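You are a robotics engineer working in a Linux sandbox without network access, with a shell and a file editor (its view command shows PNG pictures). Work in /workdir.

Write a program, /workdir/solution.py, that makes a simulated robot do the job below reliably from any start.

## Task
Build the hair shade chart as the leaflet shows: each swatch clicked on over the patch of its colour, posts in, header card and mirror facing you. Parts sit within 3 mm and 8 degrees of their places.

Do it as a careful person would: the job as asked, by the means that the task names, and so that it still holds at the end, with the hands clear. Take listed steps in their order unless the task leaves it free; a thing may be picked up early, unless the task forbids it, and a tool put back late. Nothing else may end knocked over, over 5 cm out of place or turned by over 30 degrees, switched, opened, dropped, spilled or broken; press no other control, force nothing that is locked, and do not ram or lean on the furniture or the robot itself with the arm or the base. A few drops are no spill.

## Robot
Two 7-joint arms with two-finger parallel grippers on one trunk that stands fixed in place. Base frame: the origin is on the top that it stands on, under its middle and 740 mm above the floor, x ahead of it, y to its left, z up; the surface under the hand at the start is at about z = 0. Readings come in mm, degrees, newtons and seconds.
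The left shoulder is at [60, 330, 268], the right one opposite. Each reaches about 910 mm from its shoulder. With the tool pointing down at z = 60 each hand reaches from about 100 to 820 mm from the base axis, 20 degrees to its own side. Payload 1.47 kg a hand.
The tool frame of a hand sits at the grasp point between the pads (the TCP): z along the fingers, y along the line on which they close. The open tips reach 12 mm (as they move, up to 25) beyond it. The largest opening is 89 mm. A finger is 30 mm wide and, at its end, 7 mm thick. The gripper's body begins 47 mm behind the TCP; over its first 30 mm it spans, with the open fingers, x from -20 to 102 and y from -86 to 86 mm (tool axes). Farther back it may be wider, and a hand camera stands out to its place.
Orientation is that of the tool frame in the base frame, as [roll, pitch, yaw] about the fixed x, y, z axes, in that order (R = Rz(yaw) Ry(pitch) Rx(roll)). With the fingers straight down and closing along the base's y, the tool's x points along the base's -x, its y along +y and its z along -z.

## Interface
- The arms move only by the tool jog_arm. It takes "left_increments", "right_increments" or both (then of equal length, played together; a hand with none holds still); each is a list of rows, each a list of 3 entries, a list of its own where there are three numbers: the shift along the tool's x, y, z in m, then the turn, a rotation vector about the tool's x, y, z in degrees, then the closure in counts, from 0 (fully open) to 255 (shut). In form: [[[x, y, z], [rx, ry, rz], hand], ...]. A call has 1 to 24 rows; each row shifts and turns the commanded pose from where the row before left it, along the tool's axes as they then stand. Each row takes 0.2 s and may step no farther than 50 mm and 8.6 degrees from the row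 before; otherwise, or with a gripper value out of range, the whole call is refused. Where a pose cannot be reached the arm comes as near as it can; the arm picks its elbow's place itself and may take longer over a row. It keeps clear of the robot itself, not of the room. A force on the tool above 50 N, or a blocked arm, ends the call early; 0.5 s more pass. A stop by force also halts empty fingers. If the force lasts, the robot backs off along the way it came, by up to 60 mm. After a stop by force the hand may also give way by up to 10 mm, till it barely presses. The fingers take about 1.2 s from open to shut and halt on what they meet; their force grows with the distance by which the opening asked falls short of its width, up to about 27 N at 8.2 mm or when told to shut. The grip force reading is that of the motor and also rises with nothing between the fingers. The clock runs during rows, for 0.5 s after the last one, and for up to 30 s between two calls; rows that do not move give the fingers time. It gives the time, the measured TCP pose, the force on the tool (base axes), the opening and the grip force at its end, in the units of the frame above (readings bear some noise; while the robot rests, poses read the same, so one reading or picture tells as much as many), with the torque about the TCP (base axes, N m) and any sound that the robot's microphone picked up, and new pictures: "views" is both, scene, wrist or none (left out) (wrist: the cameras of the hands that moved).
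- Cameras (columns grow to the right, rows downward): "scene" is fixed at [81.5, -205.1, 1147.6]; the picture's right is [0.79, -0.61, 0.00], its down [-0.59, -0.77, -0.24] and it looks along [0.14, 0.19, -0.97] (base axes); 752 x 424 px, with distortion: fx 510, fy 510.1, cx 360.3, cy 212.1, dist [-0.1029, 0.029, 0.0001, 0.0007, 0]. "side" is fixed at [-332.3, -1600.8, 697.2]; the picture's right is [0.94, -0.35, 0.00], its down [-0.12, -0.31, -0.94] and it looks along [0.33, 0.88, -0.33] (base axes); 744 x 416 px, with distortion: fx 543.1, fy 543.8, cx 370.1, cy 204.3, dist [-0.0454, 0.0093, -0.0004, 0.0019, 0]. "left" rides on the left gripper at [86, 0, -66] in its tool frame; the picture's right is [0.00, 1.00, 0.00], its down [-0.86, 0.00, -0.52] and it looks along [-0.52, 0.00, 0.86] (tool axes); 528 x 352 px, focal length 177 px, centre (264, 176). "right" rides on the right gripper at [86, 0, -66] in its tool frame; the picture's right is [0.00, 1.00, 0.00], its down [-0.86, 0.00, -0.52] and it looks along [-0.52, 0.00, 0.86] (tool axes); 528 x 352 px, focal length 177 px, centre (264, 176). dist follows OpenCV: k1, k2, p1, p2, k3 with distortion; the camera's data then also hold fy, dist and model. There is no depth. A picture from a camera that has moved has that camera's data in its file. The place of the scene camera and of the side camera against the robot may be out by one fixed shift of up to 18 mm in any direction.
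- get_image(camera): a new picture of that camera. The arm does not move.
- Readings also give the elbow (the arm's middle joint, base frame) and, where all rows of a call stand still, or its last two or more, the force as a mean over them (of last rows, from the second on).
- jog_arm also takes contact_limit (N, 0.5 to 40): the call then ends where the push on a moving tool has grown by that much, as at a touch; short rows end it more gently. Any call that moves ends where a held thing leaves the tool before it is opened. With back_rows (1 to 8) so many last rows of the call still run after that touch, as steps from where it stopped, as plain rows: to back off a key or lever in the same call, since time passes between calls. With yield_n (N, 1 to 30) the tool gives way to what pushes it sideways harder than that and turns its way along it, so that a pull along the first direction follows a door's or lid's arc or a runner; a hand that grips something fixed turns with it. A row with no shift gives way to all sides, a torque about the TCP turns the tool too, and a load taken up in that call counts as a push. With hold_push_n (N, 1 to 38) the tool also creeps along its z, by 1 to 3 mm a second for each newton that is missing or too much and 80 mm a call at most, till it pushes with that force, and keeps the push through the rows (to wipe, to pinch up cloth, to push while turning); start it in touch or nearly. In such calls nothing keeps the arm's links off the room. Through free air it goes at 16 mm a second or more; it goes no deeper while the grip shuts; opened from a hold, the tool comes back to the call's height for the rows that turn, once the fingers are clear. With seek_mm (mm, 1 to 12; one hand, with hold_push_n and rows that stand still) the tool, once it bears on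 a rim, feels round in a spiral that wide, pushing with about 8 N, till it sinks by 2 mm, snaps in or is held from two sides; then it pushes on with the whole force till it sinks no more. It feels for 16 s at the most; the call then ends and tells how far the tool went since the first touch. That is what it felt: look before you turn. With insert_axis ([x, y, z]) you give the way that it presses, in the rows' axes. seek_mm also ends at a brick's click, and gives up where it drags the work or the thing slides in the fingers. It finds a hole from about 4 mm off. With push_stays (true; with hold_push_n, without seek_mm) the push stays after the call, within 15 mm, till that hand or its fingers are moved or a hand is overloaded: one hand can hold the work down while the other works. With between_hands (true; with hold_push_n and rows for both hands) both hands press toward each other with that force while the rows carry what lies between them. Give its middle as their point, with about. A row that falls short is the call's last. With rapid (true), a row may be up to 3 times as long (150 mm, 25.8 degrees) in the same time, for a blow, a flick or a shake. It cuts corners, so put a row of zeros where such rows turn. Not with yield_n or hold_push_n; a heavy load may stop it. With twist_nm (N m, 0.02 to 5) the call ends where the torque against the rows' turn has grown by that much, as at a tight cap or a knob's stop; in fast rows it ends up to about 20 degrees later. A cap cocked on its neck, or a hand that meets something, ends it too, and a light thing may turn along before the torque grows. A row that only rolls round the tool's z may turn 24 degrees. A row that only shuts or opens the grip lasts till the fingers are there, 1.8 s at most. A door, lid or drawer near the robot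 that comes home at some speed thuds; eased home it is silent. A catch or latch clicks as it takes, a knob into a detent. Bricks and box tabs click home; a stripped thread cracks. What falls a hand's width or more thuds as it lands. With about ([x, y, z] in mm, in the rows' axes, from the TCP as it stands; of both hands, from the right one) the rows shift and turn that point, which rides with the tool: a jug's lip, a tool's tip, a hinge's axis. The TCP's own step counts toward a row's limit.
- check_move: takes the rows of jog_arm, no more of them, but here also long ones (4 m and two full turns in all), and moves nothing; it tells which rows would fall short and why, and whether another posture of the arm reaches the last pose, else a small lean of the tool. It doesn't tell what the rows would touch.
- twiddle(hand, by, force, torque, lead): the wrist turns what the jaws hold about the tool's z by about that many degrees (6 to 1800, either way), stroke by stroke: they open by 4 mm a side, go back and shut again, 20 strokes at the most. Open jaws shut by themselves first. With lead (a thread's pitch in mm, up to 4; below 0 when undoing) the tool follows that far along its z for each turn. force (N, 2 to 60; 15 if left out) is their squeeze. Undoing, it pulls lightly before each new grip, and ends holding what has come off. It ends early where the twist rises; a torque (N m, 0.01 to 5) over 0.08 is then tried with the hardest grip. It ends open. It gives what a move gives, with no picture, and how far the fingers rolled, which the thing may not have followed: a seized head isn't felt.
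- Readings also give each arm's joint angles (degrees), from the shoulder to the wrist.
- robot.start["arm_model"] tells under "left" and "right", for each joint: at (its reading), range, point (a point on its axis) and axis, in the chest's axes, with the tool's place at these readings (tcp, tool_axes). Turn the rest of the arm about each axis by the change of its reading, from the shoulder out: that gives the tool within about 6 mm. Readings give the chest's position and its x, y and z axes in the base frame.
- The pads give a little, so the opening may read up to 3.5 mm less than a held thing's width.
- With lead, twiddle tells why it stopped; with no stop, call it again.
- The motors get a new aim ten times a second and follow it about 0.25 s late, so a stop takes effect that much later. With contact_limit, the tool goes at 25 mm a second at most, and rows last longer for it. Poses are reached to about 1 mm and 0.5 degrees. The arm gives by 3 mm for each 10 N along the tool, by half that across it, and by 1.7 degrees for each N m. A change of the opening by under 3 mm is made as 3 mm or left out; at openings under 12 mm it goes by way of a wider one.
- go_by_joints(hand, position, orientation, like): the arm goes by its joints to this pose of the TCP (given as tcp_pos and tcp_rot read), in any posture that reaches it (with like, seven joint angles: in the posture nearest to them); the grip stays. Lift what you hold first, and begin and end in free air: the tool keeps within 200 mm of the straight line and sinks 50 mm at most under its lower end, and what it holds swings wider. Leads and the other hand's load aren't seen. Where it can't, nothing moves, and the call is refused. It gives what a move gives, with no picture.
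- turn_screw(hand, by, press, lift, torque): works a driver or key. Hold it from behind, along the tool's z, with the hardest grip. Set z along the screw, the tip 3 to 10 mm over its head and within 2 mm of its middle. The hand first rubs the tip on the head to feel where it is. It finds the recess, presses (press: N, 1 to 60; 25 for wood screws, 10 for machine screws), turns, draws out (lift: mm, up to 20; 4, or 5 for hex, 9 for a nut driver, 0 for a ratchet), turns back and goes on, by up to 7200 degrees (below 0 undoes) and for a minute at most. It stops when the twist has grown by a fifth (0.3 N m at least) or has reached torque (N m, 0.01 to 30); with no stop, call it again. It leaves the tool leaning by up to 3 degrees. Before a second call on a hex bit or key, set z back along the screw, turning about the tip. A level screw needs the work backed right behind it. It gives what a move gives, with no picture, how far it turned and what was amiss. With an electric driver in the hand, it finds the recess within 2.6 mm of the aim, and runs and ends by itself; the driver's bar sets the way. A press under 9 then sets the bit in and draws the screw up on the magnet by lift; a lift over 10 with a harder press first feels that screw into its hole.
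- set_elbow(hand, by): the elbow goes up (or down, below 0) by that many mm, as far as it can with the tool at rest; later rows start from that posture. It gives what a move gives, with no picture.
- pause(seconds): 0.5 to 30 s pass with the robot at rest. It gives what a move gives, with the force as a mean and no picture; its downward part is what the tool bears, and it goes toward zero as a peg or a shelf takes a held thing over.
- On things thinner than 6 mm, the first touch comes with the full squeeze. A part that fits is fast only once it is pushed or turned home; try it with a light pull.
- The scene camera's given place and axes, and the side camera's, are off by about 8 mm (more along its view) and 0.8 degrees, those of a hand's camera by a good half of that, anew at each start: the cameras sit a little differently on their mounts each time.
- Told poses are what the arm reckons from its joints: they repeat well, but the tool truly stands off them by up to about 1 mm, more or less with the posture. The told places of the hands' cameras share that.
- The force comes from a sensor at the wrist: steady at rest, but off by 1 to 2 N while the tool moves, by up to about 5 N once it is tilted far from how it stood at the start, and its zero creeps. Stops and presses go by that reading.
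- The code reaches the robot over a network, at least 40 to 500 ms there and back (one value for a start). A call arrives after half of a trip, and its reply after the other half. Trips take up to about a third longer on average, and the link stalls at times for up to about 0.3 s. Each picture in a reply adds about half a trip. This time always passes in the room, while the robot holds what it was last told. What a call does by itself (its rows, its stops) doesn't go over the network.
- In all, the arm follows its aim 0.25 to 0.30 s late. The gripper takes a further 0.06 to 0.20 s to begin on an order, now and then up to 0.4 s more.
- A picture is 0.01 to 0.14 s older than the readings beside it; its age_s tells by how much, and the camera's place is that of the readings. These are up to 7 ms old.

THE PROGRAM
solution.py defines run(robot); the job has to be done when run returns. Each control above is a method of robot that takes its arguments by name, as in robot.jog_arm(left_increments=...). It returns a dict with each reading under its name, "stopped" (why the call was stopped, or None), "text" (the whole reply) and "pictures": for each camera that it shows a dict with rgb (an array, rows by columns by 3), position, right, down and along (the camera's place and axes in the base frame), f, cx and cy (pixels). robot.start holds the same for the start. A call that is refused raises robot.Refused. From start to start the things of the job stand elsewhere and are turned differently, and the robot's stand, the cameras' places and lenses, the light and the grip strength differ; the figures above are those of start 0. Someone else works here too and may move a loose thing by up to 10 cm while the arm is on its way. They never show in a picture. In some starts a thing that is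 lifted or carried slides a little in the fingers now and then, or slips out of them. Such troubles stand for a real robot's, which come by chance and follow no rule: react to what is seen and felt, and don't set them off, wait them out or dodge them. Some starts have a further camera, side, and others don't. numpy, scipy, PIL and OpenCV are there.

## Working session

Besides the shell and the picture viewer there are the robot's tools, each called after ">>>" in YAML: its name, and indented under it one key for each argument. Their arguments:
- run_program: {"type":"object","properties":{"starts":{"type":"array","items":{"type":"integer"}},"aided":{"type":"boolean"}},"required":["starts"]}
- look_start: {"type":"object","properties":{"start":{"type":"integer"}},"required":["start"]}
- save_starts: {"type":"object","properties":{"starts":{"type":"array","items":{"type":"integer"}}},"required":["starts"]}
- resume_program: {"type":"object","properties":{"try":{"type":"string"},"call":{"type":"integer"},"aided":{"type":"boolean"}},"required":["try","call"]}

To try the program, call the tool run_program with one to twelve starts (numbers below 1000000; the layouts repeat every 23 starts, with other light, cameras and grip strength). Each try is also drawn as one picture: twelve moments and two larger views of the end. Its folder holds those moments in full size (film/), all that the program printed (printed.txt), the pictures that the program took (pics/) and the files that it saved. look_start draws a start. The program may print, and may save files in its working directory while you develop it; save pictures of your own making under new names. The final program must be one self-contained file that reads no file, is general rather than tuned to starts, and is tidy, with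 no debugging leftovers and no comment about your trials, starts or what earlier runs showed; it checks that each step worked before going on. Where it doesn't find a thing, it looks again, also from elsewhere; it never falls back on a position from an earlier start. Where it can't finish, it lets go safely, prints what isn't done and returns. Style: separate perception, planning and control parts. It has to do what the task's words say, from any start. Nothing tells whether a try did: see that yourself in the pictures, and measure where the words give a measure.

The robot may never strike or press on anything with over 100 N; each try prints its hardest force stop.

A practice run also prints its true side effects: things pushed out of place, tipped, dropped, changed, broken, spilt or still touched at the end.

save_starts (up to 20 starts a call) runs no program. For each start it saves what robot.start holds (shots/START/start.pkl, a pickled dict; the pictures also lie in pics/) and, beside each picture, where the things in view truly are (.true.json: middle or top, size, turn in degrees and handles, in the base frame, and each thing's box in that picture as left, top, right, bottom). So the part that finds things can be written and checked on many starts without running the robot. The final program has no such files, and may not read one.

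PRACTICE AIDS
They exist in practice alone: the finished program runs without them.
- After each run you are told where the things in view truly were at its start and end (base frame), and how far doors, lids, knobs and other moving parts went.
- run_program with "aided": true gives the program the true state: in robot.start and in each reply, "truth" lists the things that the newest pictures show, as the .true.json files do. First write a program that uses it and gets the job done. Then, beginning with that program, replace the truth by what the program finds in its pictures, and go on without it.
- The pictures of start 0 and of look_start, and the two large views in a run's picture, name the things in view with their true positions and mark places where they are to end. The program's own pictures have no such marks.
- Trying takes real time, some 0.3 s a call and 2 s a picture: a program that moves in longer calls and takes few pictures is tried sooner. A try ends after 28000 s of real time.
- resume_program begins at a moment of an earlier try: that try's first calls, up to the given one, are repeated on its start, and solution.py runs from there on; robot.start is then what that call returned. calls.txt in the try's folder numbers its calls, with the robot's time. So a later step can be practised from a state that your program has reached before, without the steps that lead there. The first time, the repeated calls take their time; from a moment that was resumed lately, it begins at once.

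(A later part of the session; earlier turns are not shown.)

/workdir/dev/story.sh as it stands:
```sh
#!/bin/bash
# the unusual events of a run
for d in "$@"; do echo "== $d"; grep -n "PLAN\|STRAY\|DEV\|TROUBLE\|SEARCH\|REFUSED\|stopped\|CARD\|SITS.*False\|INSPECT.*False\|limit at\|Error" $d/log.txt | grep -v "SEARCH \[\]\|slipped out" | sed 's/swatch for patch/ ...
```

>>> run_program:
  starts: [120,121,122,123,124,125,126,127,128,129,130,131]
  aided: true

```text
start 120: the program ran to its end; ended at 882 s after 403 calls; force stops 0; side effects: none; picture: runs/030_start120/film.png
truly, at the start (base frame, mm): grooved post middle [222.0, 14.0, 52.0], turned -79.0 degrees; grooved post middle [341.0, -201.0, 52.0], turned -49.0 degrees; header card middle [689.0, 315.0, 47.0], turned -135.0 degrees; small mirror middle [168.0, -206.0, 47.0], turned 87.0 degrees; black hair swatch middle [-62.0, 119.0, 9.0], turned 108.0 degrees; brown hair swatch middle [438.0, 369.0, 9.0], turned -135.0 degrees; gold hair swatch middle [105.0, 207.0, 9.0], turned 21.0 degrees; silver hair swatch middle [588.0, 536.0, 9.0], turned -77.0 degrees; purple hair swatch middle [120.0, -7.0, 9.0], turned 124.0 degrees; red hair swatch middle [603.0, 338.0, 9.0], turned -74.0 degrees; orange hair swatch middle [234.0, 474.0, 9.0], turned 95.0 degrees; pink hair swatch middle [68.0, -137.0, 9.0], turned -134.0 degrees; leaflet middle [536.0, -33.0, 133.0], turned -132.0 degrees
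truly, at the end (base frame, mm): grooved post middle [524.0, 187.0, 58.0], turned 45.0 degrees; grooved post middle [364.0, 29.0, 58.0], turned -135.0 degrees; header card middle [445.0, 108.0, 84.0], turned -135.0 degrees; small mirror middle [168.0, -206.0, 47.0], turned 87.0 degrees; black hair swatch middle [453.0, 240.0, 27.0], turned -135.0 degrees; brown hair swatch middle [415.0, 202.0, 27.0], turned -134.0 degrees; gold hair swatch middle [377.0, 164.0, 27.0], turned -135.0 degrees; silver hair swatch middle [338.0, 125.0, 27.0], turned -135.0 degrees; purple hair swatch middle [388.0, 305.0, 27.0], turned -135.0 degrees; red hair swatch middle [350.0, 267.0, 27.0], turned -135.0 degrees; orange hair swatch middle [311.0, 229.0, 27.0], turned -135.0 degrees; pink hair swatch middle [273.0, 191.0, 27.0], turned -135.0 degrees; leaflet middle [579.0, 57.0, 133.0], turned -138.0 degrees
Not done: DEV STOP.

start 121: the program ran to its end; ended at 692 s after 305 calls; force stops 0; side effects: none; picture: runs/030_start121/film.png
truly, at the start (base frame, mm): grooved post middle [249.0, -194.0, 52.0], turned -80.0 degrees; grooved post middle [194.0, -347.0, 52.0], turned 166.0 degrees; header card middle [465.0, 310.0, 47.0], turned -90.0 degrees; small mirror middle [406.0, -481.0, 47.0], turned -171.0 degrees; black hair swatch middle [260.0, -441.0, 9.0], turned 39.0 degrees; brown hair swatch middle [573.0, 213.0, 9.0], turned 130.0 degrees; gold hair swatch middle [363.0, -384.0, 9.0], turned -23.0 degrees; silver hair swatch middle [165.0, 336.0, 9.0], turned 12.0 degrees; purple hair swatch middle [567.0, -401.0, 9.0], turned 26.0 degrees; red hair swatch middle [385.0, 444.0, 9.0], turned 165.0 degrees; orange hair swatch middle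 [132.0, 167.0, 9.0], turned -98.0 degrees; pink hair swatch middle [380.0, -299.0, 9.0], turned 109.0 degrees; leaflet middle [665.0, -92.0, 133.0], turned -89.0 degrees; sealed tint gloves carton middle [680.0, -550.0, 45.0], turned -82.0 degrees
truly, at the end (base frame, mm): grooved post middle [438.0, 103.0, 58.0], turned 90.0 degrees; grooved post middle [438.0, -125.0, 59.0], turned -90.0 degrees; header card middle [438.0, -9.0, 102.0], turned -91.0 degrees; small mirror middle [406.0, -481.0, 47.0], turned -171.0 degrees; black hair swatch middle [350.0, 90.0, 27.0], turned -90.0 degrees; brown hair swatch middle [350.0, 36.0, 27.0], turned -90.0 degrees; gold hair swatch middle [350.0, -18.0, 27.0], turned -90.0 degrees; silver hair swatch middle [350.0, -72.0, 27.0], turned -90.0 degrees; purple hair swatch middle [258.0, 90.0, 27.0], turned -90.0 degrees; red hair swatch middle [258.0, 36.0, 27.0], turned -90.0 degrees; orange hair swatch middle [259.0, -18.0, 27.0], turned -90.0 degrees; pink hair swatch middle [258.0, -72.0, 27.0], turned -90.0 degrees
Not done: DEV STOP.

start 122: the program ran to its end; ended at 628 s after 331 calls; force stops 0; side effects: none; picture: runs/030_start122/film.png
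truly, at the start (base frame, mm): grooved post middle [263.0, -445.0, 52.0], turned 97.0 degrees; grooved post middle [428.0, -325.0, 52.0], turned 96.0 degrees; header card middle [415.0, 310.0, 47.0], turned -90.0 degrees; small mirror middle [259.0, -348.0, 47.0], turned -160.0 degrees; black hair swatch middle [338.0, -501.0, 9.0], turned -116.0 degrees; brown hair swatch middle [510.0, 238.0, 9.0], turned -104.0 degrees; gold hair swatch middle [518.0, -507.0, 9.0], turned -122.0 degrees; silver hair swatch middle [225.0, 195.0, 9.0], turned -169.0 degrees; purple hair swatch middle [228.0, -235.0, 9.0], turned -92.0 degrees; red hair swatch middle [14.0, 132.0, 9.0], turned 107.0 degrees; orange hair swatch middle [96.0, -80.0, 9.0], turned -51.0 degrees; pink hair swatch middle [603.0, -337.0, 9.0], turned 100.0 degrees; leaflet middle [545.0, -46.0, 133.0], turned -103.0 degrees; sealed tint gloves carton middle [630.0, -550.0, 45.0], turned -82.0 degrees
truly, at the end (base frame, mm): grooved post middle [388.0, -122.0, 58.0], turned -90.0 degrees; grooved post middle [388.0, 109.0, 60.0], turned -90.0 degrees; header card middle [387.0, -7.0, 102.0], turned -90.0 degrees; small mirror middle [259.0, -348.0, 47.0], turned -160.0 degrees; black hair swatch middle [300.0, 90.0, 27.0], turned -90.0 degrees; brown hair swatch middle [300.0, 36.0, 27.0], turned -90.0 degrees; gold hair swatch middle [301.0, -18.0, 27.0], turned -89.0 degrees; silver hair swatch middle [301.0, -72.0, 27.0], turned -90.0 degrees; purple hair swatch middle [208.0, 90.0, 27.0], turned -90.0 degrees; red hair swatch middle [208.0, 36.0, 27.0], turned -90.0 degrees; orange hair swatch middle [209.0, -18.0, 27.0], turned -90.0 degrees; pink hair swatch middle [209.0, -72.0, 27.0],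 turned -90.0 degrees; leaflet middle [545.0, -46.0, 133.0], turned -103.0 degrees
Not done: DEV STOP.

start 123: the program ran to its end; ended at 579 s after 273 calls; force stops 0; side effects: none; picture: runs/030_start123/film.png
truly, at the start (base frame, mm): grooved post middle [158.0, -14.0, 52.0], turned 43.0 degrees; grooved post middle [95.0, -94.0, 52.0], turned -135.0 degrees; header card middle [465.0, 410.0, 47.0], turned -90.0 degrees; small mirror middle [483.0, -120.0, 47.0], turned 165.0 degrees; black hair swatch middle [465.0, -235.0, 9.0], turned 13.0 degrees; brown hair swatch middle [397.0, 327.0, 9.0], turned 148.0 degrees; gold hair swatch middle [645.0, -253.0, 9.0], turned -126.0 degrees; silver hair swatch middle [233.0, 385.0, 9.0], turned 35.0 degrees; purple hair swatch middle [360.0, -220.0, 9.0], turned 170.0 degrees; red hair swatch middle [356.0, 414.0, 9.0], turned -64.0 degrees; orange hair swatch middle [605.0, 323.0, 9.0], turned 75.0 degrees; pink hair swatch middle [211.0, -337.0, 9.0], turned 85.0 degrees; leaflet middle [651.0, 35.0, 133.0], turned -92.0 degrees
truly, at the end (base frame, mm): grooved post middle [438.0, 203.0, 58.0], turned -90.0 degrees; grooved post middle [438.0, -22.0, 58.0], turned 90.0 degrees; header card middle [438.0, 81.0, 104.0], turned -90.0 degrees; small mirror middle [483.0, -120.0, 47.0], turned 165.0 degrees; black hair swatch middle [350.0, 190.0, 27.0], turned -90.0 degrees; brown hair swatch middle [350.0, 136.0, 27.0], turned -90.0 degrees; gold hair swatch middle [350.0, 82.0, 27.0], turned -90.0 degrees; silver hair swatch middle [350.0, 28.0, 27.0], turned -90.0 degrees; purple hair swatch middle [258.0, 190.0, 27.0], turned -90.0 degrees; red hair swatch middle [258.0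, 136.0, 27.0], turned -90.0 degrees; orange hair swatch middle [258.0, 82.0, 27.0], turned -90.0 degrees; pink hair swatch middle [258.0, 28.0, 27.0], turned -90.0 degrees
Not done: DEV STOP.

start 124: the program ran to its end; ended at 705 s after 307 calls; force stops 0; side effects: none; picture: runs/030_start124/film.png
truly, at the start (base frame, mm): grooved post middle [217.0, -306.0, 52.0], turned -143.0 degrees; grooved post middle [480.0, -218.0, 52.0], turned -173.0 degrees; header card middle [415.0, 460.0, 47.0], turned -90.0 degrees; small mirror middle [380.0, -314.0, 47.0], turned -38.0 degrees; black hair swatch middle [116.0, 109.0, 9.0], turned 169.0 degrees; brown hair swatch middle [294.0, 405.0, 9.0], turned -29.0 degrees; gold hair swatch middle [270.0, -77.0, 9.0], turned -66.0 degrees; silver hair swatch middle [182.0, 488.0, 9.0], turned -153.0 degrees; purple hair swatch middle [333.0, -151.0, 9.0], turned 97.0 degrees; red hair swatch middle [202.0, 319.0, 9.0], turned -142.0 degrees; orange hair swatch middle [331.0, 574.0, 9.0], turned 155.0 degrees; pink hair swatch middle [121.0, -154.0, 9.0], turned 6.0 degrees; leaflet middle [582.0, 37.0, 133.0], turned -97.0 degrees; sealed tint gloves carton middle [630.0, -400.0, 45.0], turned -82.0 degrees
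truly, at the end (base frame, mm): grooved post middle [387.0, 23.0, 59.0], turned 90.0 degrees; grooved post middle [388.0, 256.0, 59.0], turned 90.0 degrees; header card middle [387.0, 140.0, 74.0], turned -90.0 degrees; small mirror middle [380.0, -314.0, 47.0], turned -38.0 degrees; black hair swatch middle [300.0, 240.0, 27.0], turned -90.0 degrees; brown hair swatch middle [300.0, 186.0, 27.0], turned -91.0 degrees; gold hair swatch middle [300.0, 132.0, 27.0], turned -89.0 degrees; silver hair swatch middle [300.0, 78.0, 27.0], turned -89.0 degrees; purple hair swatch middle [208.0, 240.0, 27.0], turned -90.0 degrees; red hair swatch middle [208.0, 186.0, 27.0], turned -90.0 degrees; orange hair swatch middle [208.0, 132.0, 27.0], turned -90.0 degrees; pink hair swatch middle [208.0, 78.0, 27.0], turned -90.0 degrees
Not done: DEV STOP.

start 125: the program ran to its end; ended at 430 s after 155 calls; force stops 0; side effects: none; picture: runs/030_start125/film.png
truly, at the start (base frame, mm): grooved post middle [452.0, -370.0, 52.0], turned -144.0 degrees; grooved post middle [258.0, -303.0, 52.0], turned 36.0 degrees; header card middle [465.0, 360.0, 47.0], turned -90.0 degrees; small mirror middle [434.0, -267.0, 47.0], turned -144.0 degrees; black hair swatch middle [150.0, -142.0, 9.0], turned -13.0 degrees; brown hair swatch middle [373.0, 298.0, 9.0], turned 63.0 degrees; gold hair swatch middle [69.0, -224.0, 9.0], turned -27.0 degrees; silver hair swatch middle [275.0, 216.0, 9.0], turned -110.0 degrees; purple hair swatch middle [264.0, -400.0, 9.0], turned -10.0 degrees; red hair swatch middle [376.0, 422.0, 9.0], turned -12.0 degrees; orange hair swatch middle [431.0, 445.0, 9.0], turned 8.0 degrees; pink hair swatch middle [502.0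, -82.0, 9.0], turned -174.0 degrees; leaflet middle [657.0, 54.0, 133.0], turned -89.0 degrees
truly, at the end (base frame, mm): grooved post middle [452.0, -370.0, 52.0], turned -144.0 degrees; grooved post middle [258.0, -303.0, 52.0], turned 36.0 degrees; header card middle [465.0, 360.0, 47.0], turned -90.0 degrees; small mirror middle [434.0, -267.0, 47.0], turned -144.0 degrees; black hair swatch middle [286.0, -80.0, 23.0], turned 102.0 degrees; brown hair swatch middle [373.0, 298.0, 9.0], turned 63.0 degrees; gold hair swatch middle [69.0, -224.0, 9.0], turned -27.0 degrees; silver hair swatch middle [275.0, 216.0, 9.0], turned -110.0 degrees; purple hair swatch middle [264.0, -400.0, 9.0], turned -10.0 degrees; red hair swatch middle [376.0, 422.0, 9.0], turned -12.0 degrees; orange hair swatch middle [431.0, 445.0, 9.0], turned 8.0 degrees; pink hair swatch middle [502.0, -82.0, 9.0], turned -174.0 degrees; leaflet middle [657.0, 54.0, 133.0], turned -89.0 degrees
Not done: the swatch for patch 1 is lost.

start 126: the program ran to its end; ended at 767 s after 349 calls; force stops 0; side effects: none; picture: runs/030_start126/film.png
truly, at the start (base frame, mm): grooved post middle [168.0, -6.0, 52.0], turned 134.0 degrees; grooved post middle [472.0, 11.0, 52.0], turned -27.0 degrees; header card middle [465.0, 510.0, 47.0], turned -90.0 degrees; small mirror middle [543.0, -89.0, 47.0], turned -39.0 degrees; black hair swatch middle [174.0, -191.0, 9.0], turned -166.0 degrees; brown hair swatch middle [86.0, 458.0, 9.0], turned 171.0 degrees; gold hair swatch middle [134.0, 109.0, 9.0], turned 138.0 degrees; silver hair swatch middle [278.0, 500.0, 9.0], turned -122.0 degrees; purple hair swatch middle [432.0, -185.0, 9.0], turned -106.0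 degrees; red hair swatch middle [89.0, 589.0, 9.0], turned -79.0 degrees; orange hair swatch middle [361.0, 584.0, 9.0], turned -174.0 degrees; pink hair swatch middle [267.0, -22.0, 9.0], turned 35.0 degrees; leaflet middle [615.0, 225.0, 133.0], turned -92.0 degrees
truly, at the end (base frame, mm): grooved post middle [437.0, 78.0, 58.0], turned -90.0 degrees; grooved post middle [438.0, 302.0, 58.0], turned 90.0 degrees; header card middle [366.0, 187.0, 39.0], turned -90.0 degrees; small mirror middle [543.0, -89.0, 47.0], turned -39.0 degrees; black hair swatch middle [350.0, 290.0, 27.0], turned -90.0 degrees; brown hair swatch middle [350.0, 236.0, 27.0], turned -90.0 degrees; gold hair swatch middle [350.0, 182.0, 27.0], turned -90.0 degrees; silver hair swatch middle [350.0, 128.0, 27.0], turned -90.0 degrees; purple hair swatch middle [258.0, 290.0, 27.0], turned -90.0 degrees; red hair swatch middle [259.0, 236.0, 27.0], turned -90.0 degrees; orange hair swatch middle [258.0, 182.0, 27.0], turned -90.0 degrees; pink hair swatch middle [258.0, 128.0, 27.0], turned -90.0 degrees
Not done: DEV STOP.

start 127: the program ran to its end; ended at 766 s after 351 calls; force stops 0; side effects: none; picture: runs/030_start127/film.png
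truly, at the start (base frame, mm): grooved post middle [381.0, -136.0, 52.0], turned -80.0 degrees; grooved post middle [346.0, -276.0, 52.0], turned 27.0 degrees; header card middle [415.0, 460.0, 47.0], turned -90.0 degrees; small mirror middle [243.0, -230.0, 47.0], turned 134.0 degrees; black hair swatch middle [20.0, -117.0, 9.0], turned 22.0 degrees; brown hair swatch middle [227.0, 390.0, 9.0], turned 133.0 degrees; gold hair swatch middle [300.0, -100.0, 9.0], turned -179.0 degrees; silver hair swatch middle [32.0, 434.0, 9.0], turned -20.0 degrees; purple hair swatch middle [437.0, -270.0, 9.0], turned -49.0 degrees; red hair swatch middle [206.0, 593.0, 9.0], turned 68.0 degrees; orange hair swatch middle [32.0, 214.0, 9.0], turned 120.0 degrees; pink hair swatch middle [327.0, -387.0, 9.0], turned -77.0 degrees; leaflet middle [592.0, 164.0, 133.0], turned -84.0 degrees; sealed tint gloves carton middle [630.0, -400.0, 45.0], turned -82.0 degrees
truly, at the end (base frame, mm): grooved post middle [388.0, 252.0, 58.0], turned -90.0 degrees; grooved post middle [387.0, 28.0, 58.0], turned 90.0 degrees; header card middle [374.0, 146.0, 61.0], turned -90.0 degrees; small mirror middle [243.0, -230.0, 47.0], turned 134.0 degrees; brown hair swatch middle [300.0, 186.0, 27.0], turned -90.0 degrees; gold hair swatch middle [300.0, 132.0, 27.0], turned -90.0 degrees; silver hair swatch middle [300.0, 78.0, 27.0], turned -90.0 degrees; purple hair swatch middle [208.0, 240.0, 27.0], turned -90.0 degrees; red hair swatch middle [208.0, 186.0, 27.0], turned -90.0 degrees; orange hair swatch middle [208.0, 132.0, 27.0], turned -90.0 degrees; pink hair swatch middle [208.0, 78.0, 27.0], turned -90.0 degrees
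Not done: DEV STOP.

start 128: the program ran to its end; ended at 1172 s after 531 calls; force stops 0; side effects: none; picture: runs/030_start128/film.png
truly, at the start (base frame, mm): grooved post middle [380.0, -255.0, 52.0], turned 40.0 degrees; grooved post middle [163.0, -337.0, 52.0], turned -141.0 degrees; header card middle [465.0, 410.0, 47.0], turned -90.0 degrees; small mirror middle [531.0, -269.0, 47.0], turned 170.0 degrees; black hair swatch middle [254.0, -235.0, 9.0], turned -159.0 degrees; brown hair swatch middle [318.0, 324.0, 9.0], turned -26.0 degrees; gold hair swatch middle [143.0, 36.0, 9.0], turned -149.0 degrees; silver hair swatch middle [94.0, 430.0, 9.0], turned -5.0 degrees; purple hair swatch middle [337.0, -127.0, 9.0], turned 79.0 degrees; red hair swatch middle [273.0, 539.0, 9.0], turned -101.0 degrees; orange hair swatch middle [98.0, 167.0, 9.0], turned -74.0 degrees; pink hair swatch middle [389.0, -345.0, 9.0], turned -13.0 degrees; leaflet middle [652.0, 8.0, 133.0], turned -87.0 degrees
truly, at the end (base frame, mm): grooved post middle [438.0, 202.0, 58.0], turned -90.0 degrees; grooved post middle [439.0, -30.0, 60.0], turned -90.0 degrees; header card middle [438.0, 87.0, 102.0], turned -90.0 degrees; small mirror middle [531.0, -269.0, 47.0], turned 170.0 degrees; black hair swatch middle [350.0, 190.0, 27.0], turned -90.0 degrees; brown hair swatch middle [350.0, 136.0, 27.0], turned -90.0 degrees; gold hair swatch middle [351.0, 82.0, 27.0], turned -89.0 degrees; silver hair swatch middle [350.0, 28.0, 27.0], turned -90.0 degrees; purple hair swatch middle [258.0, 190.0, 27.0], turned -90.0 degrees; red hair swatch middle [258.0, 136.0, 27.0], turned -90.0 degrees; orange hair swatch middle [258.0, 82.0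, 27.0], turned -90.0 degrees; pink hair swatch middle [258.0, 28.0, 27.0], turned -90.0 degrees
Not done: DEV STOP.

start 129: the program ran to its end; ended at 536 s after 277 calls; force stops 0; side effects: none; picture: runs/030_start129/film.png
truly, at the start (base frame, mm): grooved post middle [479.0, -119.0, 52.0], turned -180.0 degrees; grooved post middle [438.0, -173.0, 52.0], turned 16.0 degrees; header card middle [465.0, 410.0, 47.0], turned -90.0 degrees; small mirror middle [390.0, -345.0, 47.0], turned 117.0 degrees; black hair swatch middle [328.0, -123.0, 9.0], turned -60.0 degrees; brown hair swatch middle [120.0, 150.0, 9.0], turned 9.0 degrees; gold hair swatch middle [348.0, -444.0, 9.0], turned 27.0 degrees; silver hair swatch middle [283.0, 492.0, 9.0], turned -82.0 degrees; purple hair swatch middle [146.0, -84.0, 9.0], turned -7.0 degrees; red hair swatch middle [154.0, 248.0, 9.0], turned -136.0 degrees; orange hair swatch middle [311.0, 415.0, 9.0], turned -29.0 degrees; pink hair swatch middle [378.0, -245.0, 9.0], turned -77.0 degrees; leaflet middle [641.0, 26.0, 133.0], turned -83.0 degrees; sealed tint gloves carton middle [680.0, -450.0, 45.0], turned -82.0 degrees
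truly, at the end (base frame, mm): grooved post middle [437.0, 203.0, 58.0], turned -90.0 degrees; grooved post middle [438.0, -22.0, 58.0], turned -90.0 degrees; header card middle [508.0, 81.0, 19.0], turned -87.0 degrees; small mirror middle [390.0, -345.0, 47.0], turned 117.0 degrees; black hair swatch middle [350.0, 190.0, 27.0], turned -90.0 degrees; brown hair swatch middle [350.0, 136.0, 27.0], turned -90.0 degrees; gold hair swatch middle [350.0, 82.0, 27.0], turned -90.0 degrees; silver hair swatch middle [350.0, 28.0, 27.0], turned -90.0 degrees; purple hair swatch middle [258.0, 190.0, 27.0], turned -90.0 degrees; red hair swatch middle [258.0, 136.0, 27.0], turned -90.0 degrees; orange hair swatch middle [258.0, 82.0, 27.0], turned -90.0 degrees; pink hair swatch middle [258.0, 28.0, 27.0], turned -90.0 degrees
Not done: DEV STOP.

start 130: the program ran to its end; ended at 656 s after 323 calls; force stops 0; side effects: none; picture: runs/030_start130/film.png
truly, at the start (base frame, mm): grooved post middle [297.0, -165.0, 52.0], turned -39.0 degrees; grooved post middle [457.0, -98.0, 52.0], turned 63.0 degrees; header card middle [465.0, 410.0, 47.0], turned -90.0 degrees; small mirror middle [150.0, -55.0, 47.0], turned 176.0 degrees; black hair swatch middle [152.0, 90.0, 9.0], turned -28.0 degrees; brown hair swatch middle [596.0, 414.0, 9.0], turned 160.0 degrees; gold hair swatch middle [461.0, -219.0, 9.0], turned -178.0 degrees; silver hair swatch middle [403.0, 394.0, 9.0], turned -13.0 degrees; purple hair swatch middle [591.0, -175.0, 9.0], turned 47.0 degrees; red hair swatch middle [210.0, 319.0, 9.0], turned -15.0 degrees; orange hair swatch middle [506.0, 127.0, 9.0], turned -8.0 degrees; pink hair swatch middle [432.0,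 -319.0, 9.0], turned -74.0 degrees; leaflet middle [652.0, 102.0, 133.0], turned -92.0 degrees
truly, at the end (base frame, mm): grooved post middle [438.0, -21.0, 58.0], turned 90.0 degrees; grooved post middle [438.0, 203.0, 58.0], turned -90.0 degrees; header card middle [437.0, 91.0, 84.0], turned -90.0 degrees; small mirror middle [150.0, -55.0, 47.0], turned 176.0 degrees; black hair swatch middle [350.0, 190.0, 27.0], turned -90.0 degrees; brown hair swatch middle [350.0, 136.0, 27.0], turned -90.0 degrees; gold hair swatch middle [350.0, 82.0, 27.0], turned -90.0 degrees; silver hair swatch middle [350.0, 28.0, 27.0], turned -90.0 degrees; purple hair swatch middle [258.0, 190.0, 27.0], turned -90.0 degrees; red hair swatch middle [258.0, 136.0, 27.0], turned -90.0 degrees; orange hair swatch middle [258.0, 82.0, 27.0], turned -90.0 degrees; pink hair swatch middle [258.0, 28.0, 27.0], turned -90.0 degrees; sealed tint gloves carton middle [680.0, -450.0, 45.0], turned -82.0 degrees
Not done: DEV STOP.

start 131: the program ran to its end; ended at 625 s after 326 calls; force stops 0; side effects: none; picture: runs/030_start131/film.png
truly, at the start (base frame, mm): grooved post middle [358.0, -185.0, 52.0], turned -48.0 degrees; grooved post middle [326.0, -479.0, 52.0], turned -11.0 degrees; header card middle [465.0, 310.0, 47.0], turned -90.0 degrees; small mirror middle [385.0, -400.0, 47.0], turned -41.0 degrees; black hair swatch middle [503.0, -392.0, 9.0], turned 143.0 degrees; brown hair swatch middle [342.0, 211.0, 9.0], turned -46.0 degrees; gold hair swatch middle [278.0, -242.0, 9.0], turned 146.0 degrees; silver hair swatch middle [367.0, 309.0, 9.0], turned -30.0 degrees; purple hair swatch middle [536.0, -535.0, 9.0], turned 55.0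 degrees; red hair swatch middle [258.0, 459.0, 9.0], turned 137.0 degrees; orange hair swatch middle [246.0, 199.0, 9.0], turned 102.0 degrees; pink hair swatch middle [130.0, -90.0, 9.0], turned -118.0 degrees; leaflet middle [596.0, -66.0, 133.0], turned -94.0 degrees
truly, at the end (base frame, mm): grooved post middle [437.0, 103.0, 58.0], turned 90.0 degrees; grooved post middle [438.0, -129.0, 60.0], turned 90.0 degrees; header card middle [438.0, -7.0, 102.0], turned -90.0 degrees; small mirror middle [385.0, -400.0, 47.0], turned -41.0 degrees; black hair swatch middle [350.0, 90.0, 27.0], turned -90.0 degrees; brown hair swatch middle [350.0, 36.0, 27.0], turned -90.0 degrees; gold hair swatch middle [351.0, -18.0, 27.0], turned -91.0 degrees; silver hair swatch middle [351.0, -72.0, 27.0], turned -90.0 degrees; purple hair swatch middle [258.0, 90.0, 27.0], turned -90.0 degrees; red hair swatch middle [258.0, 36.0, 27.0], turned -89.0 degrees; orange hair swatch middle [259.0, -18.0, 27.0], turned -89.0 degrees; pink hair swatch middle [259.0, -72.0, 27.0], turned -90.0 degrees
Not done: DEV STOP.
```

```bash
cd /workdir && W=140 dev/story.sh runs/030_start120 runs/030_start125 runs/030_start128; grep -n -i "leaflet\|moved" runs/030_start120/printed.txt runs/030_start120/calls.txt | head; ls runs/030_start120
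```

```text
== runs/030_start120
33:CARD [685.7 316.6   4.3] h-134.9 t3.0
238:PLAN sw 7 [210.2 471.1   0. ] h95.1 t0.0 left grip 26 lean 28 28  c7.6 -> [271.4 413.1   0.1] h140.1 t0.0
251:PLAN sw 7 [271.4 413.1   0.1] h140.1 t0.0 right grip 26 lean 14 14  c3.5 -> [328.8 211.4  18. ] h-135.0 t0.0
413:TROUBLE the post did not go into its place
422:SEARCH ['post']
434:STRAY post [ 347.5 -200.8    0. ] h125.7 t0.0 [0.0, 0.0, 1.0] 0.82 TRUE-EST [ 0.5 -1.2  0. ] 0.3
464:PLAN header card [685.7 316.6   4.3] h-134.9 t3.0 left grip 5 lean 3 0  c1.6 -> [443.4 108.2  41.5] h-135.0 t0.0
476:DEV DROP header card [444.1 108.2 146.7] h-134.8 t0.1
544:TROUBLE DEV STOP
== runs/030_start125
35:CARD [468.9 359.8   3.9] h-89.9 t2.5
70:  #58 139s go l [316.4  14.   93.7] w 0.0  [15.  8.  6. -8. -1.  0. 54.] stopped (left hand): the held thing left the tool; the commanded
71:TROUBLE the left arm was stopped on its way
76:SEARCH ['sw 1']
88:STRAY sw 1 [310.8 -73.9  31.1] h119.4 t26.3 [0.44, 0.02, -0.9] 0.84 TRUE-EST [-0.6  0.1  0.6] 0.6
98:STRAY sw 1 [310.9 -73.9  31.3] h119.5 t27.3 [0.46, 0.03, -0.89] 0.86 TRUE-EST [-0.6 -0.1  0.4] 0.5
99:PLAN sw 1 [310.9 -73.9  31.3] h119.5 t27.3 left grip 0 lean 0 0 DRAG c1.2 -> [ 280.2 -147.8   31.3] h119.5 t27.3
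112:SEARCH ['sw 1']
124:STRAY sw 1 [311.2 -75.2  30.6] h109.2 t23.4 [0.4, 0.0, -0.92] 0.9 TRUE-EST [-0.9 -0.2 -0.3] -0.2
134:STRAY sw 1 [311.3 -75.1  30.5] h109.0 t23.9 [0.4, -0.0, -0.91] 0.88 TRUE-EST [-0.9 -0.3 -0.3] -0.0
135:PLAN sw 1 [311.3 -75.1  30.5] h109.0 t23.9 left grip 0 lean 0 0 DRAG c1.2 -> [ 280.7 -149.    30.5] h109.0 t23.9
147:SEARCH ['sw 1']
158:STRAY sw 1 [309.8 -75.2  20.5] h-77.7 t23.2 [-0.37, -0.14, 0.92] 0.63 TRUE-EST [-2.5  4.7 -9.3] -0.3
168:STRAY sw 1 [309.7 -75.3  19.7] h-77.8 t23.0 [-0.36, -0.16, 0.92] 0.58 TRUE-EST [-2.6  4.6 -8.9] -0.2
195:STRAY sw 1 [262.9 -80.9  20.3] h101.0 t38.0 [0.61, -0.1, 0.79] 0.67 TRUE-EST [-1.   3.7 -6.9] 1.0
206:STRAY sw 1 [263.8 -82.6  17.4] h101.7 t27.4 [0.44, -0.13, 0.89] 0.61 TRUE-EST [-1.4  3.3 -5.5] 0.3
207:TROUBLE the sw 1 is lost
== runs/030_start128
34:CARD [460.6 409.1   4.1] h-89.9 t3.1
332:TROUBLE the fingers met something on their way to the post
336:SEARCH ['post']
355:STRAY post [ 164. -337.    0.] h37.2 t0.0 [0.0, 0.0, 1.0] 0.73 TRUE-EST [-1.  0.  0.] 1.8
367:STRAY post [ 163.9 -337.2    0. ] h-141.9 t0.0 [0.0, 0.0, 1.0] 0.72 TRUE-EST [-0.9  0.2  0. ] 0.9
378:TROUBLE the fingers met something on their way to the post
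382:SEARCH ['post']
397:STRAY post [ 163.9 -337.4    0. ] h38.1 t0.0 [0.0, 0.0, 1.0] 0.79 TRUE-EST [-0.9  0.4  0. ] 0.9
409:STRAY post [ 163.9 -337.2    0. ] h37.7 t0.0 [0.0, 0.0, 1.0] 0.77 TRUE-EST [-0.9  0.2  0. ] 1.3
419:TROUBLE the fingers met something on their way to the post
423:SEARCH ['post']
441:STRAY post [ 164.2 -337.     0. ] h37.5 t0.0 [0.0, 0.0, 1.0] 0.75 TRUE-EST [-1.2 -0.   0. ] 1.5
453:STRAY post [ 163.8 -337.     0. ] h-142.4 t0.0 [0.0, 0.0, 1.0] 0.75 TRUE-EST [-0.8  0.   0. ] 1.4
463:TROUBLE the fingers met something on their way to the post
467:SEARCH ['post']
482:STRAY post [ 163.8 -337.4    0. ] h36.1 t0.0 [0.0, 0.0, 1.0] 0.75 TRUE-EST [-0.8  0.4  0. ] 2.9
494:STRAY post [ 163.8 -337.3    0. ] h37.5 t0.0 [0.0, 0.0, 1.0] 0.76 TRUE-EST [-0.8  0.3  0. ] 1.5
505:TROUBLE the fingers met something on their way to the post
509:SEARCH ['post']
527:STRAY post [ 164.4 -336.8    0. ] h129.7 t0.0 [0.0, 0.0, 1.0] 0.74 TRUE-EST [-1.4 -0.2  0. ] 89.3
539:STRAY post [ 163.9 -337.     0. ] h-141.8 t0.0 [0.0, 0.0, 1.0] 0.72 TRUE-EST [-0.9  0.   0. ] 0.8
550:TROUBLE the fingers met something on their way to the post
554:SEARCH ['post']
572:STRAY post [ 163.6 -337.4    0. ] h37.3 t0.0 [0.0, 0.0, 1.0] 0.79 TRUE-EST [-0.6  0.4  0. ] 1.7
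584:STRAY post [ 163.4 -337.3    0. ] h-142.6 t0.0 [0.0, 0.0, 1.0] 0.8 TRUE-EST [-0.4  0.3  0. ] 1.6
594:TROUBLE the fingers met something on their way to the post
598:SEARCH ['post']
612:STRAY post [ 163.5 -337.7    0. ] h37.0 t0.0 [0.0, 0.0, 1.0] 0.77 TRUE-EST [-0.5  0.7  0. ] 2.0
624:STRAY post [ 163.6 -337.2    0. ] h37.6 t0.0 [0.0, 0.0, 1.0] 0.75 TRUE-EST [-0.6  0.2  0. ] 1.4
634:TROUBLE the fingers met something on their way to the post
639:SEARCH ['post']
653:STRAY post [ 164.1 -336.8    0. ] h36.7 t0.0 [0.0, 0.0, 1.0] 0.73 TRUE-EST [-1.1 -0.2  0. ] 2.3
665:STRAY post [ 163.9 -337.     0. ] h-142.1 t0.0 [0.0, 0.0, 1.0] 0.74 TRUE-EST [-0.9 -0.   0. ] 1.1
693:PLAN header card [460.6 409.1   4.1] h-89.9 t3.1 left grip 5 lean 3 0  c1.0 -> [437.5  90.   41.5] h-90.0 t0.0
704:DEV DROP header card [438.6  91.8 156.2] h-90.1 t0.1
763:TROUBLE DEV STOP
calls.txt
drop.pkl
film
film.png
log.txt
pics
pictures.pkl
printed.txt
solution.py
worlds.pkl
```

View /workdir/runs/030_start120/film.png

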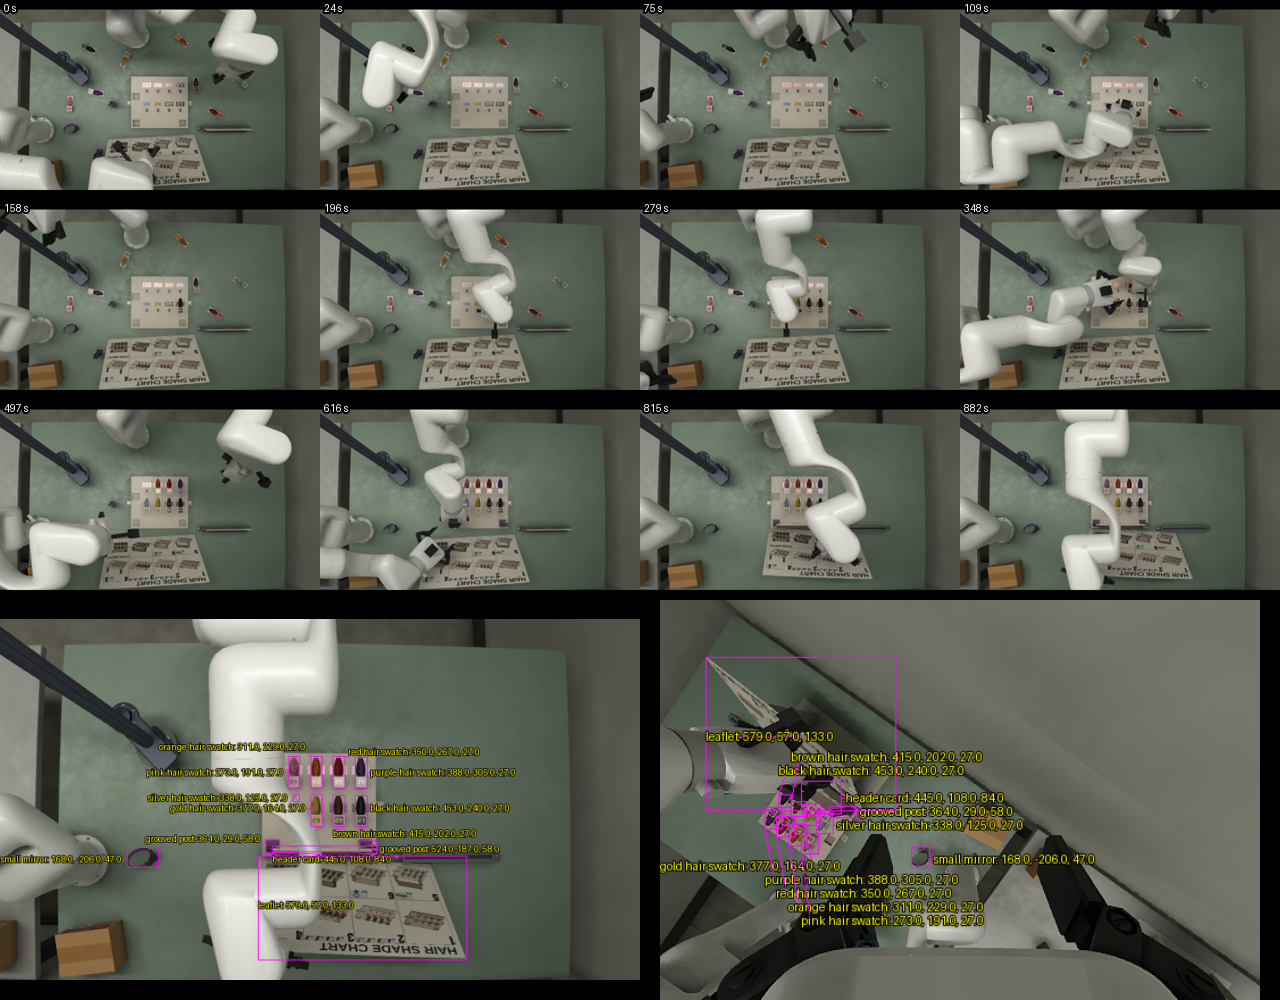

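```bash
cd /workdir && sed -n '318,424p' runs/030_start120/log.txt | sed 's/ T \[[^]]*\]//' | cut -c1-170
```

```text
  #229 537s go l [222.7 136.1 630.3] F [ 0.2  0.  -0.6] w 31.2    
  #230 539s go r [ 416.7 -117.7  349.3] F [0.2 0.2 0. ] w 88.3    
  #231 542s go r [ 268.1 -233.3  401.8] F [ 0.  -0.5 -0.7] w 88.3    
  #232 544s go r [ 309.3 -374.6  630.9] F [ 0.  -0.2  0.1] w 88.3    
  #233 546s go l [220.8  14.7 147.1] F [ 0.4  0.3 -0.2] w 31.2    
  #234 picture 51 left [232.7 -79.4 216.2]
     fit [-0.6  0.1  0.   0.   0.   2. ] 0.9
     fit [-1.9  0.6  0.   0.   0.   3.2] 0.53
  #235 548s jo l [221.3  14.4 147. ] F [ 0.3 -0.2 -0.5] w 31.2    
  #236 551s jo l [221.6  14.   87.2] F [ 0.3 -0.1 -0.8] w 31.2 {'contact_limit': 5.0}   
  #237 553s jo l [221.7  14.   87.5] F [ 0.4 -0.5 -0.5] w 16.1    
  #238 554s jo l [221.5  13.5 139.4] F [ 0.3 -0.3 -1.5] w 16.1    
  #239 557s go l [522.8 187.4 145.3] F [ 1.  -0.2 -1.4] w 16.1    
  #240 558s jo l [522.5 187.4 145.4] F [ 0.4 -0.1 -1.2] w 16.1    
  #241 560s go r [ 279.4 -323.1  690.2] F [-0.2 -0.2  0. ] w 88.3    
  #242 563s go r [588.7  72.6 309.8] F [ 0.5 -0.6 -1.2] w 88.3    
  #243 picture 52 left [589.9 252.2 215. ]
  #244 picture 53 right [647.2 -24.4 325.7]
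   board offset [ 0.1 -1.   0.1 -0.   0.   0. ]
   board offset [ 0.7  0.4 -0.   0.  -0.  -0. ]
   in hand 2 [-0.8  0.1 -0.9 -0.1  0.4  0. ] 0.76 TRUE-EST [ 0.5  0.2 -1. ] -0.1
  #245 567s jo l [523.8 187.8 110.4] F [ 0.2 -0.2 -1. ] w 16.1 {'contact_limit': 5.0}   
  #246 569s jo l [524.6 187.1  93.4] F [-2.4  0.   5.3] w 16.1 {'contact_limit': 8}   
  #247 571s jo l [524.6 187.1  93.4] F [ 0.1 -0.2 -0.9] w 24.0    
  #248 573s jo l [523.9 187.4 150.6] F [ 0.4  0.  -0.7] w 24.0    
  #249 picture 54 left [591.  252.8 218.8]
   board offset [ 0.  -0.6  0.1  0.  -0.   0. ]
     fit [ 2.9  2.  -0.   0.7  0.9  0.3] 0.87
SITS post True
SEARCH []
PLAN post [ 340.9 -201.5    0. ] h128.8 t0.0 left grip 20 lean 28 28  cost 13.7 = g6.4 p1.2 q4.5 -> [364.2  29.    6. ] h45.0 t0.0
  #250 579s jo l [523.8 187.4 150.1] F [ 0.6 -0.1 -0.8] w 34.8    
  #251 582s go l [447.6 398.3 395.7] F [ 0.1 -0.6 -0.7] w 34.8    
  #252 585s go r [ 279.4 -204.1  630.4] F [ 0.4 -0.2 -0.4] w 88.3    
  #253 587s go l [496.5  96.5 317.7] F [-0.1  0.3 -0.7] w 34.8    
  #254 589s go l [ 274.8 -206.6  204.9] F [-0.6  0.  -0.5] w 34.8    
  #255 590s go l [ 335.  -205.4  145.5] F [-0.1 -0.1 -0.5] w 34.8    
  #256 picture 55 left [ 244.1 -277.3  163. ]
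     fit [-0.1  0.7  0.   0.   0.   2.7] 0.84
     fit [ 0.8 -0.   0.   0.   0.   3.3] 0.72
  #257 592s jo l [ 334.3 -207.2  145.4] F [-0.1  0.  -0.6] w 34.8    
  #258 596s jo l [ 335.1 -206.5   85.5] F [-0.2 -0.5 -0.6] w 34.8 {'contact_limit': 5.0}   
  #259 597s jo l [ 335.1 -206.6   85.6] F [-0.3 -0.2 -0.4] w 19.9    
  #260 599s jo l [ 334.9 -207.   137.3] F [ 0.2 -0.1 -1.3] w 19.9    
  #261 601s go l [ 304.7 -155.   196.3] F [ 0.  -0.5 -1.1] w 19.9    
  #262 606s go l [360.   33.8 144.9] F [-0.1 -0.7  1. ] w 20.4    
  #263 608s jo l [359.9  33.9 144.9] F [-0.2 -0.8  1.5] w 20.4    
  #264 610s go r [364.9 -38.  198.6] F [ 0.6 -0.7 -1.4] w 88.3    
  #265 picture 56 left [278.7 115.8 161.8]
  #266 picture 57 right [ 367.3 -151.1  184.9]
   board offset [-0.5 -0.9 -0.  -0.  -0.   0.1]
   board offset [-0.1  0.4 -0.1  0.  -0.  -0. ]
   in hand 2 [ 1.5 -0.3 -0.7  0.2  0.9  0.3] 0.46 TRUE-EST [ -1.3  -8.1 -41.2] -4.9
  #267 613s jo l [359.2  34.4 144.8] F [-0.8  0.1  1.4] w 20.4 {'contact_limit': 5.0}  row 1: the force on the tool changed by as much as was asked; the comm 
  #268 615s jo l [360.4  33.8 145. ] F [ 0.  -0.1  0.5] w 20.4 {'contact_limit': 8}  row 3: the force on the tool changed by as much as was asked; the comm 
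  #269 616s jo l [359.2  33.9 144.9] F [ 0.7 -0.4  1.3] w 20.4    
  #270 picture 58 left [277.3 116.3 161. ]
  #271 picture 59 right [ 367.3 -151.1  184.8]
   board offset [-0.4 -0.7 -0.  -0.   0.  -0.1]
   board offset [-0.1  0.3 -0.  -0.  -0.   0. ]
   in hand 2 [-0.1  0.1 -3.2  0.   2.1  0.6] 0.42 TRUE-EST [ -0.7  -7.1 -44. ] -3.5
  #272 619s jo l [358.5  34.2 144.6] F [-0.7 -0.4  0.5] w 20.4 {'contact_limit': 5.0}  row 1: the force on the tool changed by as much as was asked; the comm 
  #273 621s jo l [358.8  34.  144.7] F [ 0.1 -0.8 -0.3] w 20.4 {'contact_limit': 8}  row 3: the force on the tool changed by as much as was asked; the comm 
  #274 622s jo l [358.9  33.9 144.7] F [-0.6 -0.2  1.7] w 20.4    
  #275 picture 60 left [277.5 116.  161.6]
  #276 picture 61 right [ 367.3 -151.1  184.8]
   board offset [-0.5 -0.8 -0.1 -0.   0.  -0.1]
   board offset [-0.2  0.3 -0.1 -0.  -0.   0. ]
   in hand 2 [ 0.6 -0.  -0.1 -0.   2.   0.4] 0.44 TRUE-EST [ -0.7  -6.6 -40.8] -3.6
  #277 625s jo l [359.5  34.7 144.7] F [-0.3 -0.2 -0.1] w 20.4 {'contact_limit': 5.0}  row 1: the force on the tool changed by as much as was asked; the comm 
  #278 627s jo l [359.2  34.1 144.6] F [-0.3 -0.5 -0.1] w 20.4 {'contact_limit': 8}  row 3: the force on the tool changed by as much as was asked; the comm 
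  #279 628s jo l [359.3  33.8 144.6] F [-0.3 -0.5  1.7] w 20.4    
  #280 picture 62 left [278.  115.8 162.1]
  #281 picture 63 right [ 367.3 -151.1  184.8]
   board offset [-0.6 -0.6 -0.1 -0.   0.  -0.1]
   board offset [-0.1  0.4 -0.1  0.  -0.   0. ]
   in hand 2 [ 1.3 -0.  -0.8 -0.1  1.   0.3] 0.47 TRUE-EST [ -0.   -7.  -40.9] -3.7
  #282 631s jo l [358.7  34.5 144.6] F [0.  0.2 0.3] w 20.4 {'contact_limit': 5.0}  row 1: the force on the tool changed by as much as was asked; the comm 
  #283 632s jo l [359.2  34.1 144.6] F [-0.1 -0.2  0. ] w 20.4 {'contact_limit': 8}  row 3: the force on the tool changed by as much as was asked; the comm 
  #284 634s jo l [359.5  34.1 144.6] F [-0.1 -0.1  1.4] w 20.4    
  #285 picture 64 left [278.6 116.1 161.6]
  #286 picture 65 right [ 367.3 -151.1  184.8]
   board offset [-0.3 -0.9 -0.1 -0.  -0.   0.2]
   board offset [-0.1  0.4 -0.1 -0.  -0.   0. ]
   in hand 2 [ 1.8 -0.1 -0.8 -0.1  0.6  0.6] 0.46 TRUE-EST [ -0.2  -7.3 -40.7] -2.7
  #287 637s jo l [359.   34.3 144.6] F [-0.7 -0.2  0.6] w 20.4 {'contact_limit': 5.0}  row 1: the force on the tool changed by as much as was asked; the comm 
  #288 638s jo l [359.3  34.  144.5] F [-0.2 -0.3 -0.5] w 20.4 {'contact_limit': 8}  row 3: the force on the tool changed by as much as was asked; the comm 
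  #289 640s jo l [358.9  34.3 144.5] F [ 0.2 -0.5  1.4] w 20.4    
  #290 picture 66 left [278.4 116.8 161.9]
  #291 picture 67 right [ 367.3 -151.1  184.8]
   board offset [-0.6 -1.2 -0.1 -0.   0.  -0.1]
   board offset [-0.1  0.3 -0.1  0.  -0.   0. ]
   in hand 2 [ 1.4  0.2 -0.8 -0.2  0.1  0.9] 0.45 TRUE-EST [ -0.5  -6.9 -40.8] -1.8
  #292 643s jo l [359.   34.7 144.4] F [0.2 0.1 0.3] w 20.4 {'contact_limit': 5.0}  row 1: the force on the tool changed by as much as was asked; the comm 
  #293 644s jo l [359.4  34.3 144.4] F [-0.2 -0.2 -0.3] w 19.9 {'contact_limit': 8}  row 3: the force on the tool changed by as much as was asked; the comm 
TROUBLE the post did not go into its place
  #294 646s jo l [357.8  34.3 144.5] F [ 0.  -0.5 -1.1] w 19.9    
  #295 650s go l [447.5 261.4 395.8] F [-0.1 -0.2 -0.7] w 19.9    
  #296 653s go r [ 279.3 -202.7  629.9] F [ 0.3 -0.4 -0.7] w 88.3    
  #297 656s go l [ 306.3 -154.2  198.1] F [ 0.1 -0.3 -1.1] w 19.9    
  #298 658s go l [ 334.8 -205.5  137.7] F [-0.3 -0.2 -1.1] w 19.9    
  #299 660s jo l [ 334.7 -205.8  127.2] F [-0.6  0.1 -0.6] w 19.9 {'contact_limit': 3}  row 1: the force on the tool changed by as much as was asked; the comm 
  #300 662s jo l [ 334.7 -206.   127.2] F [-0.2 -0.1 -0.8] w 28.1    
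  #301 663s jo l [ 334.7 -205.5  187.1] F [ 0.2 -0.4 -0.5] w 28.1    
SEARCH ['post']
  #302 665s jo l [ 335.2 -205.9  187.1] F [ 0.1 -0.2 -0.7] w 88.3    
  #303 667s go l [ 284.1 -200.9  210.4] F [ 0.  -0.5 -0.6] w 88.3    
```

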